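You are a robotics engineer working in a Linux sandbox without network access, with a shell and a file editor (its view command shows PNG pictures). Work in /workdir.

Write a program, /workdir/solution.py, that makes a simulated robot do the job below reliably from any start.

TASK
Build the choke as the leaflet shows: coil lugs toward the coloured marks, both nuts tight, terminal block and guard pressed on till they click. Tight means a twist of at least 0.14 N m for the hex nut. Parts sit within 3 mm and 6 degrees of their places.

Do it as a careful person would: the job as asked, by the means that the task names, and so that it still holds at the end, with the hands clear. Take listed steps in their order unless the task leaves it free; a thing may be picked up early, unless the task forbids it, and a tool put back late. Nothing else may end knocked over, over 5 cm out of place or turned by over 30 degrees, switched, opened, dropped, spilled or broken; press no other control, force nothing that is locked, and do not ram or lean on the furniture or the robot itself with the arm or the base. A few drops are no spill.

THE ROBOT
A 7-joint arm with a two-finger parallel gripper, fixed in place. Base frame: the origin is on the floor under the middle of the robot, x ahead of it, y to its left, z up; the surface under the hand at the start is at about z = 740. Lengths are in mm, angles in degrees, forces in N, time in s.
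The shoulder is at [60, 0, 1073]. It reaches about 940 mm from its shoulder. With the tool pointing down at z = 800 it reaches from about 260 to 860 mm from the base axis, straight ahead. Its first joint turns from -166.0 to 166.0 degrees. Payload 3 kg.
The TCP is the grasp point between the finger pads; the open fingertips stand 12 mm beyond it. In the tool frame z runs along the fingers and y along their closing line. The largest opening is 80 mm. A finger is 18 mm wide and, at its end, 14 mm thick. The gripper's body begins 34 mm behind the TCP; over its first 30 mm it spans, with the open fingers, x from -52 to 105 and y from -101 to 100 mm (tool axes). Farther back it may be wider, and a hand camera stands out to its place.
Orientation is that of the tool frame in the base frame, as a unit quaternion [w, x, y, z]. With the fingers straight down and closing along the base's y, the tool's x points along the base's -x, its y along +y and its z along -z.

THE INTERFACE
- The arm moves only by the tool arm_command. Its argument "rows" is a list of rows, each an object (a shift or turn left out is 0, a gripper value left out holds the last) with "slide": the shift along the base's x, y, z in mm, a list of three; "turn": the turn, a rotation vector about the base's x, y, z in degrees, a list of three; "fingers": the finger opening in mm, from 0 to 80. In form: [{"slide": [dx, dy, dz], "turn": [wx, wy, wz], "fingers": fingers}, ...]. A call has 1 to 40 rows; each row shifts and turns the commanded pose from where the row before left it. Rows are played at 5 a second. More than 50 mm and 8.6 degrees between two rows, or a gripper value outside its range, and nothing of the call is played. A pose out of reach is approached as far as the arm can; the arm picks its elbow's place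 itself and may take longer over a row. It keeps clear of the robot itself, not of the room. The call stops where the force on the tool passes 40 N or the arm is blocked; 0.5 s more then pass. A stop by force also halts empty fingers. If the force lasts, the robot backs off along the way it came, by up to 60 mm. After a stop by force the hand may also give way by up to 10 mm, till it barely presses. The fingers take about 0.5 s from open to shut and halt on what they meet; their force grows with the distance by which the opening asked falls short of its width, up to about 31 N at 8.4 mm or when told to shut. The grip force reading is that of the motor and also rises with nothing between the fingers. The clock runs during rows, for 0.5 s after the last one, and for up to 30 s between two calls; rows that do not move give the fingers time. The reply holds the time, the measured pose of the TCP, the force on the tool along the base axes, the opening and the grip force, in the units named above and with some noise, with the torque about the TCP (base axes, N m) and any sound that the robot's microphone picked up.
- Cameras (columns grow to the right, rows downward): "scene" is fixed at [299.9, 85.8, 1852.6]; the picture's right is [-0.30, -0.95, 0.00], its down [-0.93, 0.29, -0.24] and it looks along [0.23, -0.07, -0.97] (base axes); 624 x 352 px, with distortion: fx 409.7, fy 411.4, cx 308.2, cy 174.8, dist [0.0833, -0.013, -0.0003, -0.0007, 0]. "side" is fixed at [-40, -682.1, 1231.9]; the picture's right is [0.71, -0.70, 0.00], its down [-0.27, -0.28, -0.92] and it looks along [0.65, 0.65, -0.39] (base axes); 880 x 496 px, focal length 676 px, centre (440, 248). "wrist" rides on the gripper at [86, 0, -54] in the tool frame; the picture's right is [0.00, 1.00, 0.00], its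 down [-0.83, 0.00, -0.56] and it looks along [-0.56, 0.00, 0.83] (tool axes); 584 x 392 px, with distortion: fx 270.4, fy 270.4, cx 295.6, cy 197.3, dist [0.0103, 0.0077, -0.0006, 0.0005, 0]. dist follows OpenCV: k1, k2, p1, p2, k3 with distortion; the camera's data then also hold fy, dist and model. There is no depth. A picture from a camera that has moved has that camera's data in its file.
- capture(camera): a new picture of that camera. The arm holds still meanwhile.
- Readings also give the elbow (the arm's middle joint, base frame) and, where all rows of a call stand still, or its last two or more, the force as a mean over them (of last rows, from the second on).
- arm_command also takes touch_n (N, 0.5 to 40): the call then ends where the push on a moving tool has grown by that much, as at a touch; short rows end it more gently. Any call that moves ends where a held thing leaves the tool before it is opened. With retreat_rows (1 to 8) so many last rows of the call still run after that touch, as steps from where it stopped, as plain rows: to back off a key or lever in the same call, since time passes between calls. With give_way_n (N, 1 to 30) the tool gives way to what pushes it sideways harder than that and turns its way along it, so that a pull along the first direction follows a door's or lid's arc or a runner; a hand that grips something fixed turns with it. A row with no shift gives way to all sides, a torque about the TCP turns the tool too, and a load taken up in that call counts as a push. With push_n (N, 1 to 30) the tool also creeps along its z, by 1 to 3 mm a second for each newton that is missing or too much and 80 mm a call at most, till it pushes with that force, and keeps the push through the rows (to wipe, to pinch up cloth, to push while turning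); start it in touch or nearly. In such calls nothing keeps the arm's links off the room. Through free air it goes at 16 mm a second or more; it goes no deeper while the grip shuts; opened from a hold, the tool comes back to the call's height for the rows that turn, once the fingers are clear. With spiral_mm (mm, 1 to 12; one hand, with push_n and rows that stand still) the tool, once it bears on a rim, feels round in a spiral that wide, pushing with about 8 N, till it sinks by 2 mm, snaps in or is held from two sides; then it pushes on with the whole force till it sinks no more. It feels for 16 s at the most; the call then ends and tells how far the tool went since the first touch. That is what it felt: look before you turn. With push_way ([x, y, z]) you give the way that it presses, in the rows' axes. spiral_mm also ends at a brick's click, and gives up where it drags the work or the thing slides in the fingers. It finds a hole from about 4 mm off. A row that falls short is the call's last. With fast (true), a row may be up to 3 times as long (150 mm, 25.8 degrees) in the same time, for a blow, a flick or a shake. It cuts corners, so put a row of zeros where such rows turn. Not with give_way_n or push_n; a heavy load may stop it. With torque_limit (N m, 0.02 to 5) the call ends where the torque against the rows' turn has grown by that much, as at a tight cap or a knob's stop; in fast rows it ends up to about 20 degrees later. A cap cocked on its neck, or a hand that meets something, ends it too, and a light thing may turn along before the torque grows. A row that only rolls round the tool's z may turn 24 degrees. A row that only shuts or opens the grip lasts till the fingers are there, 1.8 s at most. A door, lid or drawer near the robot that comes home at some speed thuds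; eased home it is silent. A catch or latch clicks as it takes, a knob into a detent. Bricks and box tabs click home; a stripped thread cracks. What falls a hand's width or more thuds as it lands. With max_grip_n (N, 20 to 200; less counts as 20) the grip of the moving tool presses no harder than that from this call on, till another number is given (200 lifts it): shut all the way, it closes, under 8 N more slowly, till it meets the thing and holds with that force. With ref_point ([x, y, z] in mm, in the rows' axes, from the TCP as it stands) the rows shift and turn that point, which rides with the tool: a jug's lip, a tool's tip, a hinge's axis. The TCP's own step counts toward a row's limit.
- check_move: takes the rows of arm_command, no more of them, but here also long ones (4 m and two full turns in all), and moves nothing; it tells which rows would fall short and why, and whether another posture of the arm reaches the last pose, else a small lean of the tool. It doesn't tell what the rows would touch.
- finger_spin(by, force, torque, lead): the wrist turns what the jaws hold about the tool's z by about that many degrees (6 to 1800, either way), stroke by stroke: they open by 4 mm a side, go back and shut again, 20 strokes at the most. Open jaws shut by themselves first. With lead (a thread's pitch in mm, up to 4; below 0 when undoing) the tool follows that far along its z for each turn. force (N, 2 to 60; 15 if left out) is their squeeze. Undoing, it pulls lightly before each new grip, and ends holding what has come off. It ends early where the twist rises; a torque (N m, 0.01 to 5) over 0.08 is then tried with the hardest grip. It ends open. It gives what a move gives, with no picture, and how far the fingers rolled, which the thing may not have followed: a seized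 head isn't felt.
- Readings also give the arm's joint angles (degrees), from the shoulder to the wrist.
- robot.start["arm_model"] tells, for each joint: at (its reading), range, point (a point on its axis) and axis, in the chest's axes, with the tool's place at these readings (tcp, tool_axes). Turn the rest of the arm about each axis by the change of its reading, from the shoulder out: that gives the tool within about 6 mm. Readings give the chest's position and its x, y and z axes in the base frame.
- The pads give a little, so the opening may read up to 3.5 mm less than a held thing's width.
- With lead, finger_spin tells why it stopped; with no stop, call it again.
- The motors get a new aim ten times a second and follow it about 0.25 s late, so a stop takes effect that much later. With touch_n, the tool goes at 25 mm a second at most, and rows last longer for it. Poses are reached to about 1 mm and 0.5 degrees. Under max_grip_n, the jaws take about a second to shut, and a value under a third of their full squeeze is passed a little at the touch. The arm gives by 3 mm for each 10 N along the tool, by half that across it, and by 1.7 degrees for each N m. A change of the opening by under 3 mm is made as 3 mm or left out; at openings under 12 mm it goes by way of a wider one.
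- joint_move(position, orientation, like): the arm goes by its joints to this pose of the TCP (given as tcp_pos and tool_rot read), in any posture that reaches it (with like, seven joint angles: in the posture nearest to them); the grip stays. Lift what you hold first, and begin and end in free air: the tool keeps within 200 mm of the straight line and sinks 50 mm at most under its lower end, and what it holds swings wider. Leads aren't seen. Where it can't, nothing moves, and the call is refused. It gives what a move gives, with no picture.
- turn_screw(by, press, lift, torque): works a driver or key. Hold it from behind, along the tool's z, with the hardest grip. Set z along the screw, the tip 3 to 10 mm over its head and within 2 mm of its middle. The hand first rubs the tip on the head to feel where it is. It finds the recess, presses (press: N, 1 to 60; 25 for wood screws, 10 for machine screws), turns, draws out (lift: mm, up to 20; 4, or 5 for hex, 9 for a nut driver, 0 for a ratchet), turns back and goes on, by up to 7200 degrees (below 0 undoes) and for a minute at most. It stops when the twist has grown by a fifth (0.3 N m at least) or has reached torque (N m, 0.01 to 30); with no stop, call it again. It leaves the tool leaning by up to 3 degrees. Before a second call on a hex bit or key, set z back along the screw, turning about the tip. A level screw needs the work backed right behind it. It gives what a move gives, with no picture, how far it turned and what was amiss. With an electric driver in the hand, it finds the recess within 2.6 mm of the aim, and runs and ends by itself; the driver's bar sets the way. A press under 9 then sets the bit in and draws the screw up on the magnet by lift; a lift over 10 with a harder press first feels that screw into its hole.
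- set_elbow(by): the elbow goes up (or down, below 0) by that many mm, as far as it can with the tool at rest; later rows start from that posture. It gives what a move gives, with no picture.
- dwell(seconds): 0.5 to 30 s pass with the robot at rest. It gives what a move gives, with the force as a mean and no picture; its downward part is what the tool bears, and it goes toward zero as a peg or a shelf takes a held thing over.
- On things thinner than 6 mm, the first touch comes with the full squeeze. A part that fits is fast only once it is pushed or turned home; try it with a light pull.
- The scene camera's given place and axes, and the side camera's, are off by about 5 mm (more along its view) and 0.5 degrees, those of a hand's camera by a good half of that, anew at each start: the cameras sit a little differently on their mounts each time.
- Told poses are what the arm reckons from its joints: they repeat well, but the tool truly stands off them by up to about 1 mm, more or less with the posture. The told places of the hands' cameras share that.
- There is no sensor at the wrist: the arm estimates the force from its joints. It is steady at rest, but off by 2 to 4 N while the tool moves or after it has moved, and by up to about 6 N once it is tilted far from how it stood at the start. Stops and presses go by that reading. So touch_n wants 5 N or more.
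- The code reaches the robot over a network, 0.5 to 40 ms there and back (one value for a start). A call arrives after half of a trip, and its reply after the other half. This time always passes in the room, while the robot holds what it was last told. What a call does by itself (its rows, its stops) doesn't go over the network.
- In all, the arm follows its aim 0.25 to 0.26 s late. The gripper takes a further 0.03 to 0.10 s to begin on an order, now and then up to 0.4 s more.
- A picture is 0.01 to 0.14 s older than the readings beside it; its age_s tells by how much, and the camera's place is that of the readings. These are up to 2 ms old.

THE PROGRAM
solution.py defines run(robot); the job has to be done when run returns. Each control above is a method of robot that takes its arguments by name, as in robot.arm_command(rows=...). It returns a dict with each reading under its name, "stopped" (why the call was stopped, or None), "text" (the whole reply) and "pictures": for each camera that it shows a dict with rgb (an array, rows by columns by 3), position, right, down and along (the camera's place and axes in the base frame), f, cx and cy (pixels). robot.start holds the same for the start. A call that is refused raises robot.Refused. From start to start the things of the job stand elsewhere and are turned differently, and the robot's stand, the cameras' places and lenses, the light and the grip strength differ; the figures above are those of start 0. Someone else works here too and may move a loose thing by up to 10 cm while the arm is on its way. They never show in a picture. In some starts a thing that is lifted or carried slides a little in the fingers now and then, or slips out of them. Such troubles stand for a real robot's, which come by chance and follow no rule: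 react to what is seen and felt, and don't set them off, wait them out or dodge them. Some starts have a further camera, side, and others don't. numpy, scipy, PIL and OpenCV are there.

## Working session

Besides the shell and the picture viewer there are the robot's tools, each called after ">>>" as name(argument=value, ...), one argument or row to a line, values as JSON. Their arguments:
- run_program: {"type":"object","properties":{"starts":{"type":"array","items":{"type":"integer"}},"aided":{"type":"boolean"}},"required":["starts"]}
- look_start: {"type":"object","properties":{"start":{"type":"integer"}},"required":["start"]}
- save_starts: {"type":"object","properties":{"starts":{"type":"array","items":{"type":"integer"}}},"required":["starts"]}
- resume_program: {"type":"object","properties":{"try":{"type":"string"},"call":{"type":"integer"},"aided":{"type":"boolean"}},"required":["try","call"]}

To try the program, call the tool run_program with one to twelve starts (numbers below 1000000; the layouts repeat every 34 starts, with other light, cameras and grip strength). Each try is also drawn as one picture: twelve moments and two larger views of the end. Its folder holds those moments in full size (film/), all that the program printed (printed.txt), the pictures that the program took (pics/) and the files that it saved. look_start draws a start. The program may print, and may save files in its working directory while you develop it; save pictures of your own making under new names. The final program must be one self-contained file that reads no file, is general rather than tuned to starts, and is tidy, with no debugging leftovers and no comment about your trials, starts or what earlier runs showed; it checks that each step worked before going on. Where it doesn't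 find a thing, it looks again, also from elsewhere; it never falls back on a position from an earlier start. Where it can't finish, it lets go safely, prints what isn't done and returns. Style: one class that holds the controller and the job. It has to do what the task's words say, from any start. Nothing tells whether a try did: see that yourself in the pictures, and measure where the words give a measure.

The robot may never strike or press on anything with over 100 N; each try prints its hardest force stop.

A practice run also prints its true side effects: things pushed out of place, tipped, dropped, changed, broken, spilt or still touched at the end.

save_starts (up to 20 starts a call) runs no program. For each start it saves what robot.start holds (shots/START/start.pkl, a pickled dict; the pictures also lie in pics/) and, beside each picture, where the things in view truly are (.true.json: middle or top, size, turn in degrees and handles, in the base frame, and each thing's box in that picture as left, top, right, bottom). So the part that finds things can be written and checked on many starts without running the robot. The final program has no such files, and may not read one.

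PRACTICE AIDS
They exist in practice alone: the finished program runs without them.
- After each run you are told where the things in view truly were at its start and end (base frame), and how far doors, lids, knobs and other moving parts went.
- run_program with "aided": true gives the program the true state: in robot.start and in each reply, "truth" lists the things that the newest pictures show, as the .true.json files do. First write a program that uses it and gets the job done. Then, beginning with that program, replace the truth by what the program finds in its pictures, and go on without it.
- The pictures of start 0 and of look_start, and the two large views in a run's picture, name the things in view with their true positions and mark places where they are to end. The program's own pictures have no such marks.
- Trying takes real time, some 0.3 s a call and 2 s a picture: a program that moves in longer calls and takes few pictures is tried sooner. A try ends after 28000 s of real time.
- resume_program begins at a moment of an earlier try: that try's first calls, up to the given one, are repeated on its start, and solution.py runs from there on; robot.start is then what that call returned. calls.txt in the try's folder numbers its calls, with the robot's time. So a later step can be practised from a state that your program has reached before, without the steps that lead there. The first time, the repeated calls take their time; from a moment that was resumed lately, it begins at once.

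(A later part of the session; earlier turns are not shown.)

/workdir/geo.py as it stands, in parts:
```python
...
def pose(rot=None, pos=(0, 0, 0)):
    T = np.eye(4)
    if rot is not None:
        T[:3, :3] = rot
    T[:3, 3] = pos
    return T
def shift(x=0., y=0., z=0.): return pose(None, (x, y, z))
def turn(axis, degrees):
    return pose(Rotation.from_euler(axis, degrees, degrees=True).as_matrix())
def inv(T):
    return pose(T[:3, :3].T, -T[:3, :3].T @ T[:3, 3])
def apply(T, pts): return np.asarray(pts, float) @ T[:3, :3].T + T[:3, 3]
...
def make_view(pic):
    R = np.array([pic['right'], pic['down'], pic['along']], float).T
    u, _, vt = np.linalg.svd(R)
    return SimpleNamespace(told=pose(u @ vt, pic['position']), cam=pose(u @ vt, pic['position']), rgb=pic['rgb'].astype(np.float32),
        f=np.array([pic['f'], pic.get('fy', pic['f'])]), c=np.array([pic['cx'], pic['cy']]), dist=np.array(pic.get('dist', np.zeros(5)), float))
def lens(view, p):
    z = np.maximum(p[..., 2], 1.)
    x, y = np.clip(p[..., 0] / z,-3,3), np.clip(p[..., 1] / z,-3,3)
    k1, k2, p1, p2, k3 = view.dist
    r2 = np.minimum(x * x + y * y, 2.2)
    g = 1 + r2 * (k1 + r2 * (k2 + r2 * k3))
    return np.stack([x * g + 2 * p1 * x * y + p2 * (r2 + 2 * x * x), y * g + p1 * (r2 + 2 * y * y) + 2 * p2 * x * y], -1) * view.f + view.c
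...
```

View /workdir/v/a.png

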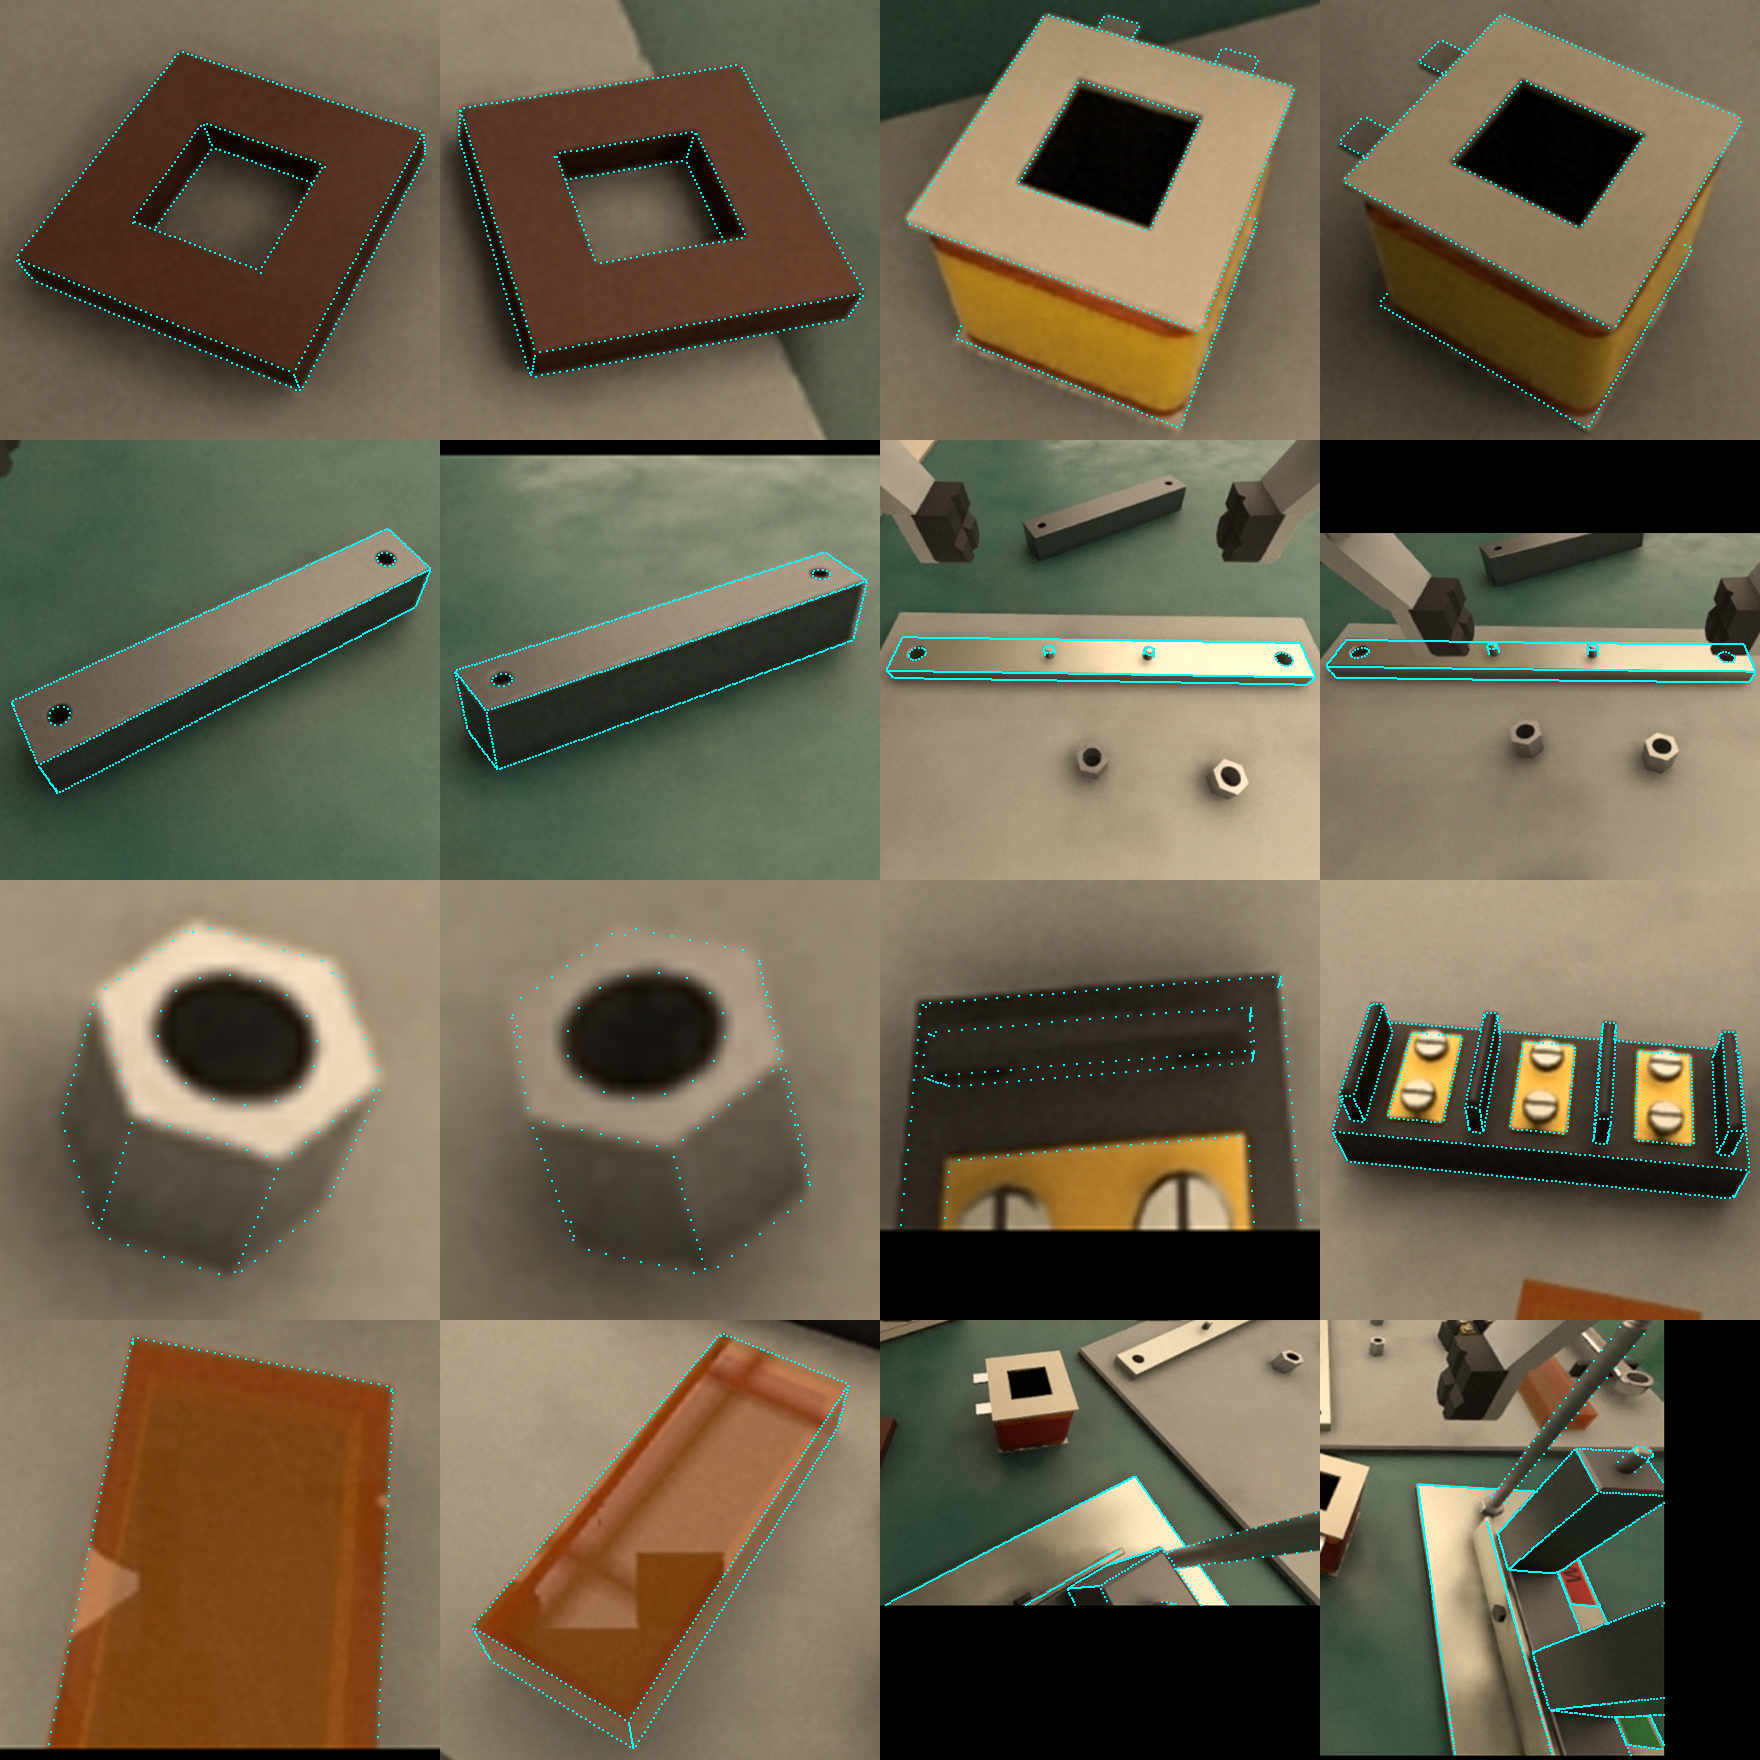

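```bash
cd /workdir
cat > x.py <<'E'
import numpy as np, pickle, time, os, sys
from scipy.spatial.transform import Rotation as Rot
def q2R(q): return Rot.from_quat([q[1],q[2],q[3],q[0]]).as_matrix()
def Rz(a): return Rot.from_euler('z',a,degrees=True).as_matrix()
def Ry(a): return Rot.from_euler('y',a,degrees=True).as_matrix()
def Rx(a): return Rot.from_euler('x',a,degrees=True).as_matrix()
DOWN=np.diag([-1.,1,-1])
class X:
    def __init__(s,robot):
        s.r=robot; s.last=robot.start; s.log=[]
    def go(s,p,R,fingers=None,still=0,**kw):
        p0=np.array(s.last['tcp_pos']);R0=q2R(s.last['tool_rot'])
        d=np.array(p)-p0; w=np.degrees(Rot.from_matrix(R@R0.T).as_rotvec())
        n=int(max(1,np.ceil(np.linalg.norm(d)/40),np.ceil(np.linalg.norm(w)/8)))
        row={'slide':(d/n).tolist(),'turn':(w/n).tolist()}
        if fingers is not None: row['fingers']=fingers
        s.last=s.r.arm_command(rows=[row]*n+[{}]*still,**kw)
        e=np.array(s.last['tcp_pos'])-p
        print('go',np.round(p),'err',e.round(1),np.degrees(Rot.from_matrix(q2R(s.last['tool_rot'])@R.T).as_rotvec()).round(2),s.last['stopped'],s.last['ft_force'])
    def cmd(s,rows,**kw):
        s.last=s.r.arm_command(rows=rows,**kw); l=s.last
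        print('cmd',rows[0],l['clock'],l['tcp_pos'],l['tool_rot'],l['ft_force'],l['gripper_width'],l['grasp_force'],l['stopped'])
    def cap(s,tag,cam='wrist'):
        r=s.r.capture(camera=cam); s.log.append((tag,r,s.last))
        return r
E
cat > solution.py <<'E'
import sys; sys.path.insert(0,'/workdir')
from x import *
def run(robot):
    x=X(robot)
    r=robot.check_move(rows=[{'slide':[100,0,-200]},{'slide':[500,0,0]}]); print(r)
    r=robot.check_move(rows=[{'slide':[100,0,-200]},{'turn':[0,0,-140]}]); print(r)
    r=robot.check_move(rows=[{'slide':[100,0,-200]},{'turn':[0,0,40]}]); print(r)
    for p,a in (([560,100,950],30),([500,-200,930],-40)):
        R=Rz(a)@DOWN
        x.go(p,R); x.cmd([{}]); x.cmd([{}]*5)
        for k in range(3): x.go(p,R)
        for k in range(3): x.cmd([{'slide':[.3,0,0]}])
        for k in range(2): x.cmd([{'slide':[-.3,0,0]}])
        x.cmd([{'slide':[0,0,-10]}]); x.cmd([{'slide':[0,0,-10]}]); x.cmd([{'slide':[0,0,20]}])
    R=Rz(-45)@DOWN
    x.go([380,-150,950],R)
    for w in (80,50,24,0):
        x.cmd([{'fingers':w}]); x.cap('f%d'%w)
    x.cap('s','side')
    x.go([380,-150,950],Rz(45)@DOWN,80); x.cap('s','side')
    R=Rz(147.4)@DOWN
    x.go([500,200,950],Rz(40)@DOWN);x.go([570.9,364.5,850],R);x.go([570.9,364.5,850],R)
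    x.go([570.9,364.5,790],R,touch_n=6); x.cap('g'); x.cmd([{'fingers':0}]); x.cap('g')
    x.cmd([{'slide':[0,0,30]}]); x.cap('g'); x.cmd([{}]*3)
    x.cmd([{'slide':[0,0,-33]}],touch_n=6); print(x.last['text']); x.cmd([{'fingers':80}]); x.cmd([{'slide':[0,0,50]}])
    pickle.dump(x.log,open('log.pkl','wb'))
E
python3 -c "
import pickle,numpy as np
np.set_printoptions(suppress=True,precision=4)
for i in range(0,34,5):
    s=pickle.load(open(f'shots/{i}/start.pkl','rb')); w=s['pictures']['wrist']; A=np.array(s['arm_model']['tool_axes'])
    print(A@(w['position']-s['tcp_pos']),A@w['along'],A@w['right'],w['f'],w['fy'],w['cx'],w['cy'],w['dist'][:2])
"
```

```text
[ 85.4787  -0.1532 -54.2344] [-0.5635 -0.0015  0.8262] [-0.0018  1.      0.0007] 270.4 270.4 295.6 197.3 [0.0103 0.0077]
[ 85.3054  -0.0131 -54.1915] [-0.5627 -0.0001  0.8266] [0.0011 1.     0.0009] 270.4 270.4 295.6 197.3 [0.0103 0.0077]
[ 85.16    -0.1958 -54.5065] [-0.5627 -0.0005  0.8266] [-0.0008  1.      0.0001] 270.4 270.4 295.6 197.3 [0.0103 0.0077]
[ 85.2     -0.0131 -54.3   ] [-0.5625 -0.0012  0.8268] [-0.0015  1.      0.0004] 270.4 270.4 295.6 197.3 [0.0103 0.0077]
[ 85.6094  -0.0713 -54.529 ] [-0.5622 -0.0013  0.827 ] [-0.0013  1.      0.0007] 270.4 270.4 295.6 197.3 [0.0103 0.0077]
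[ 85.3508  -0.162  -54.5769] [-0.5639 -0.0011  0.8259] [-0.0024  1.     -0.0003] 270.4 270.4 295.6 197.3 [0.0103 0.0077]
[ 85.3844  -0.2626 -54.5255] [-0.5629 -0.0009  0.8266] [-0.0003  1.      0.0009] 270.4 270.4 295.6 197.3 [0.0103 0.0077]
```

>>> run_program(
  starts=[0],
)

```text
start 0: the program ran to its end; ended at 52 s after 56 calls; force stops 0; side effects: none; picture: runs/004_start0/film.png
truly, at the start (base frame, mm): choke core middle [562.0, -36.0, 808.0], turned -95.0 degrees; insulating collar middle [515.0, 238.0, 752.0], turned -23.0 degrees; insulating collar middle [710.0, -7.0, 744.0], turned -35.0 degrees; choke coil middle [573.0, 368.0, 771.0], turned 147.0 degrees; insulating collar middle [531.0, 163.0, 752.0], turned 11.0 degrees; insulating collar middle [409.0, 324.0, 748.0], turned 14.0 degrees; choke coil middle [749.0, 392.0, 767.0], turned -153.0 degrees; insulating collar middle [425.0, 4.0, 744.0], turned -130.0 degrees; insulating collar middle [699.0, 249.0, 752.0], turned 122.0 degrees; choke coil middle [670.0, -123.0, 763.0], turned 159.0 degrees; iron yoke middle [813.0, -345.0, 751.0], turned 120.0 degrees; clamp bar middle [663.0, -335.0, 755.0], turned -91.0 degrees; hex nut middle [604.0, -331.0, 754.0], turned -14.0 degrees; hex nut middle [596.0, -392.0, 754.0], turned 98.0 degrees; terminal block middle [491.0, -350.0, 760.0], turned 3.0 degrees; terminal guard middle [472.0, -260.0, 755.0], turned -91.0 degrees
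truly, at the end (base frame, mm): choke core middle [562.0, -36.0, 808.0], turned -95.0 degrees; insulating collar middle [515.0, 238.0, 752.0], turned -23.0 degrees; insulating collar middle [710.0, -7.0, 744.0], turned -35.0 degrees; choke coil middle [572.0, 364.0, 771.0], turned 148.0 degrees; insulating collar middle [531.0, 162.0, 752.0], turned 11.0 degrees; insulating collar middle [409.0, 324.0, 748.0], turned 14.0 degrees; choke coil middle [749.0, 392.0, 767.0], turned -153.0 degrees; insulating collar middle [425.0, 4.0, 744.0], turned -130.0 degrees; insulating collar middle [699.0, 249.0, 752.0], turned 122.0 degrees; choke coil middle [670.0, -123.0, 763.0], turned 159.0 degrees; iron yoke middle [813.0, -345.0, 751.0], turned 120.0 degrees; clamp bar middle [663.0, -335.0, 755.0], turned -91.0 degrees; hex nut middle [604.0, -331.0, 754.0], turned -14.0 degrees; hex nut middle [596.0, -392.0, 754.0], turned 98.0 degrees; terminal block middle [491.0, -350.0, 760.0], turned 3.0 degrees; terminal guard middle [472.0, -260.0, 755.0], turned -91.0 degrees
.5, 910.3] [0.002, 0.341, 0.94, 0.004] [0.3, -0.9, -0.5] 79.9 0.0 None
cmd {'slide': [0, 0, 20]} 26.1 [499.7, -200.1, 930.0] [0.001, 0.341, 0.94, 0.003] [0.5, -1.8, 0.0] 79.9 0.1 None
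go [ 380 -150  950] err [ 0.4 -0.5  0. ] [-0.26 -0.02 -0.03] None [-0.5, -0.6, 1.3]
cmd {'fingers': 80} 28.1 [380.8, -150.6, 949.8] [-0.001, 0.383, 0.924, -0.002] [0.5, 0.2, 1.3] 79.9 0.1 None
cmd {'fingers': 50} 29.0 [380.8, -150.6, 949.8] [-0.001, 0.383, 0.924, -0.002] [0.5, 0.1, 1.3] 50.0 0.1 None
cmd {'fingers': 24} 29.9 [380.8, -150.7, 949.9] [-0.001, 0.383, 0.924, -0.002] [0.6, 0.2, 1.4] 24.1 0.0 None
cmd {'fingers': 0} 30.9 [380.8, -150.7, 949.8] [-0.001, 0.383, 0.924, -0.002] [0.6, 0.1, 1.3] 0.0 24.4 None
go [ 380 -150  950] err [-0.9  0.6  0.2] [-0.11 -0.04 -0.18] None [0.6, 0.9, -0.3]
go [500 200 950] err [ 0.3 -0.9  0.4] [0.07 0.15 0.13] None [0.5, 0.2, -1.5]
go [571. 364. 850.] err [-0.3 -0.4 -0.4] [ 0.32  0.27 -0.28] None [0.5, -0.9, 1.2]
go [571. 364. 850.] err [-0.1  0.6 -0.4] [-0.36 -0.01  0.19] None [0.8, -0.4, 0.8]
go [571. 364. 790.] err [-0.6 -0.2  0.4] [ 0.08 -0.14  0.19] None [-1.1, -0.5, 0.9]
cmd {'fingers': 0} 46.2 [570.5, 364.8, 790.7] [0.001, 0.96, -0.282, 0.001] [-0.4, -0.1, 4.1] 58.3 30.4 None
cmd {'slide': [0, 0, 30]} 47.1 [570.0, 364.3, 819.9] [-0.001, 0.96, -0.281, 0.001] [-0.4, -0.6, -4.5] 58.3 30.8 None
cmd {} 48.2 [570.1, 364.4, 820.0] [-0.001, 0.96, -0.281, 0.001] [-0.5, -0.6, -4.5] 58.3 31.0 None
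cmd {'slide': [0, 0, -33]} 50.2 [570.5, 364.6, 790.6] [-0.001, 0.96, -0.281, 0.001] [0.0, -1.2, -2.2] 58.3 30.6 stopped in row 1: the force on the tool changed by as much as was asked; the commanded pose now lies on the row's line, as far along as the tool got
clock: 50.2
tcp_pos: [570.5, 364.6, 790.6]
tool_rot: [-0.001, 0.96, -0.281, 0.001]
ft_force: [0.0, -1.2, -2.2]
wrist_torque: [0.12, 0.0, -0.02]
gripper_width: 58.3
grasp_force: 30.6
joint angles: [29.0, 38.0, 6.6, 108.8, -7.4, 33.5, -107.0]
elbow: [282.1, 134.2, 1272.0]
joints allow a turn about the tool's z of: [260.0, -130.0]
chest position: [-0.1, 0.0, 1073.0]
chest axes: [[1.0, 0.0, 0.0], [0.0, 1.0, 0.0], [0.0, 0.0, 1.0]]
stopped in row 1: the force on the tool changed by as much as was asked; the commanded pose now lies on the row's line, as far along as the tool got
cmd {'fingers': 80} 51.1 [570.6, 364.7, 790.7] [-0.001, 0.96, -0.281, 0.001] [0.2, -1.5, -0.2] 79.6 0.1 None
cmd {'slide': [0, 0, 50]} 51.9 [570.4, 364.1, 840.3] [-0.001, 0.96, -0.281, 0.001] [-0.2, -1.4, 1.4] 79.6 0.1 None
```

```bash
cd /workdir; d=$(ls -d runs/*|tail -1); head -24 $d/printed.txt | cut -c1-700
```

```text
{'stopped': None, 'text': 'would fall short: row 2 (row 2: the arm is stretched; short by 125.0 mm and 0.0 degrees; no clear posture reaches the last pose from here)', 'would fall short': 'row 2 (row 2: the arm is stretched; short by 125.0 mm and 0.0 degrees; no clear posture reaches the last pose from here)', 'pictures': {}}
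{'stopped': None, 'text': 'every row is in reach', 'every row is in reach': '', 'pictures': {}}
{'stopped': None, 'text': 'every row is in reach', 'every row is in reach': '', 'pictures': {}}
go [560 100 950] err [ 0.   0.1 -0.6] [-0.03  0.11 -0.09] None [0.9, -0.6, -0.8]
cmd {} 2.9 [560.0, 99.9, 949.5] [-0.001, -0.258, 0.966, 0.0] [0.8, -0.1, -0.8] 79.9 0.1 None
cmd {} 4.4 [560.0, 99.8, 949.6] [-0.001, -0.258, 0.966, 0.0] [0.9, 0.0, -0.9] 79.9 0.0 None
go [560 100 950] err [ 0.  -0.2 -0.4] [-0.03  0.11 -0.09] None [0.9, 0.0, -0.9]
go [560 100 950] err [0.3 0.5 0.5] [-0.03  0.11 -0.09] None [1.1, -0.2, -1.0]
go [560 100 950] err [0. 0. 0.] [ 0.2  -0.3   0.27] None [0.9, -0.2, -3.4]
cmd {'slide': [0.3, 0, 0]} 7.2 [560.0, 100.1, 950.2] [0.003, -0.261, 0.965, 0.001] [0.8, -0.2, -3.3] 79.9 0.1 None
cmd {'slide': [0.3, 0, 0]} 7.9 [560.9, 100.0, 950.2] [0.003, -0.261, 0.965, 0.001] [-0.7, -0.4, -1.8] 79.9 0.0 None
cmd {'slide': [0.3, 0, 0]} 8.6 [560.8, 100.0, 950.2] [0.003, -0.261, 0.965, 0.001] [-0.6, -0.5, -1.8] 79.9 0.1 None
cmd {'slide': [-0.3, 0, 0]} 9.3 [560.8, 100.1, 950.2] [0.003, -0.261, 0.965, 0.001] [-0.7, -0.4, -1.8] 79.9 0.0 None
cmd {'slide': [-0.3, 0, 0]} 10.1 [559.9, 100.2, 950.0] [0.003, -0.261, 0.965, 0.001] [-0.1, -1.7, -2.4] 79.9 0.0 None
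cmd {'slide': [0, 0, -10]} 10.8 [560.8, 100.3, 940.0] [0.003, -0.261, 0.965, 0.001] [-1.0, -0.3, 1.0] 79.9 0.2 None
cmd {'slide': [0, 0, -10]} 11.5 [560.7, 100.2, 930.2] [0.003, -0.261, 0.965, 0.001] [1.1, -0.1, 0.5] 79.9 0.1 None
cmd {'slide': [0, 0, 20]} 12.2 [560.1, 100.1, 949.8] [0.002, -0.261, 0.965, 0.001] [0.0, -1.1, 0.3] 79.9 0.0 None
go [ 500 -200  930] err [-0.3  0.8 -0.4] [-0.18  0.19 -0.13] None [1.4, 0.0, 1.2]
cmd {} 16.7 [499.7, -199.3, 929.7] [-0.001, 0.343, 0.939, -0.002] [1.5, -0.1, 1.3] 79.9 0.2 None
cmd {} 18.2 [499.7, -199.3, 929.7] [-0.001, 0.343, 0.939, -0.002] [1.3, -0.1, 1.3] 79.9 0.2 None
go [ 500 -200  930] err [ 0.4 -0.8  1. ] [ 0.06 -0.51 -0.13] None [0.7, 0.1, 0.0]
go [ 500 -200  930] err [ 0.   0.7 -0.7] [-0.21  0.44  0.27] None [0.1, 1.1, -0.7]
go [ 500 -200  930] err [-0.5 -0.2 -0.5] [ 0.35 -0.37  0.12] None [0.6, -1.2, -1.4]
cmd {'slide': [0.3, 0, 0]} 21.1 [500.0, -200.3, 930.0] [0.001, 0.341, 0.94, 0.003] [0.2, -0.7, -0.6] 79.9 0.1 None
```

```bash
cd /workdir; cp runs/004_start0/log.pkl log1.pkl; cat > f3.py <<'E'
from geo import *
import pickle
from x import q2R
from scipy.spatial import ConvexHull
L=pickle.load(open('log1.pkl','rb')); M=np.load('M0.npy')
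def slab(*levels): return np.array([(x,y,z) for z,x0,x1,y0,y1 in levels for x in (x0,x1) for y in (y0,y1)],float)
def hand(w):
    H=[slab((-34,-19,19,-101,100),(-62,-27,27,-104,102),(-100,-32,32,-104,102)),
       slab((-54,-52,-28,-20,20),(-96,-52,-28,-20,20)),
       apply(shift(85.4,0,-54.4)@turn('y',-34.3),slab((-14,-14,14,-14,14),(14,-14,14,-14,14))),
       slab((-60,72,84,-6,6),(-92,20,32,-6,6),(-70,78,86,-6,6),(-100,22,30,-6,6)),
       slab((-100,-45,45,-90,50),(-160,-45,45,-90,50))]
    for s in (1,-1):
        for lv in ([(12,-9,9,0,14),(-7,-9,9,0,14)],[(-7,-9,9,6,15),(-26,-10.5,10.5,17,26.5),(-34,-10.5,10.5,17,26.5)]):
            H.append(slab(*lv)*(1,s,1)+(0,s*w/2,0))
    return H
tiles=[]
for tag,r,last in L:
    cam=list(r['pictures'])[0]; v=make_view(r['pictures'][cam]); T=pose(q2R(last['tool_rot']),last['tcp_pos'])
    if tag in('f50','f0'): continue
    C=inv(v.told@(M if cam=='wrist' else np.eye(4)))@T
    if cam=='wrist': s=2.; c=np.array([295,290])
    else: s=3.4; c=lens(v,apply(C,(10,0,-55)))
    im=cv2.warpAffine(v.rgb[...,::-1],np.array([[s,0,440-s*c[0]],[0,s,240-s*c[1]]]),(880,480),flags=cv2.INTER_CUBIC).clip(0,255).astype(np.uint8)
    for k,h in enumerate(hand(last['gripper_width'])):
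        if cam=='wrist' and k<5: continue
        uv=(lens(v,apply(C,h))-c)*s+(440,240)
        cv2.polylines(im,[cv2.convexHull(uv.round().astype(np.int32))],True,(0,0,255),1)
    tiles.append(im)
cv2.imwrite('v/a.png',np.vstack([np.hstack(tiles[0:2]),np.hstack(tiles[2:4]),np.hstack(tiles[5:7])]))
E
python3 f3.py
```

```text
(no output)
```

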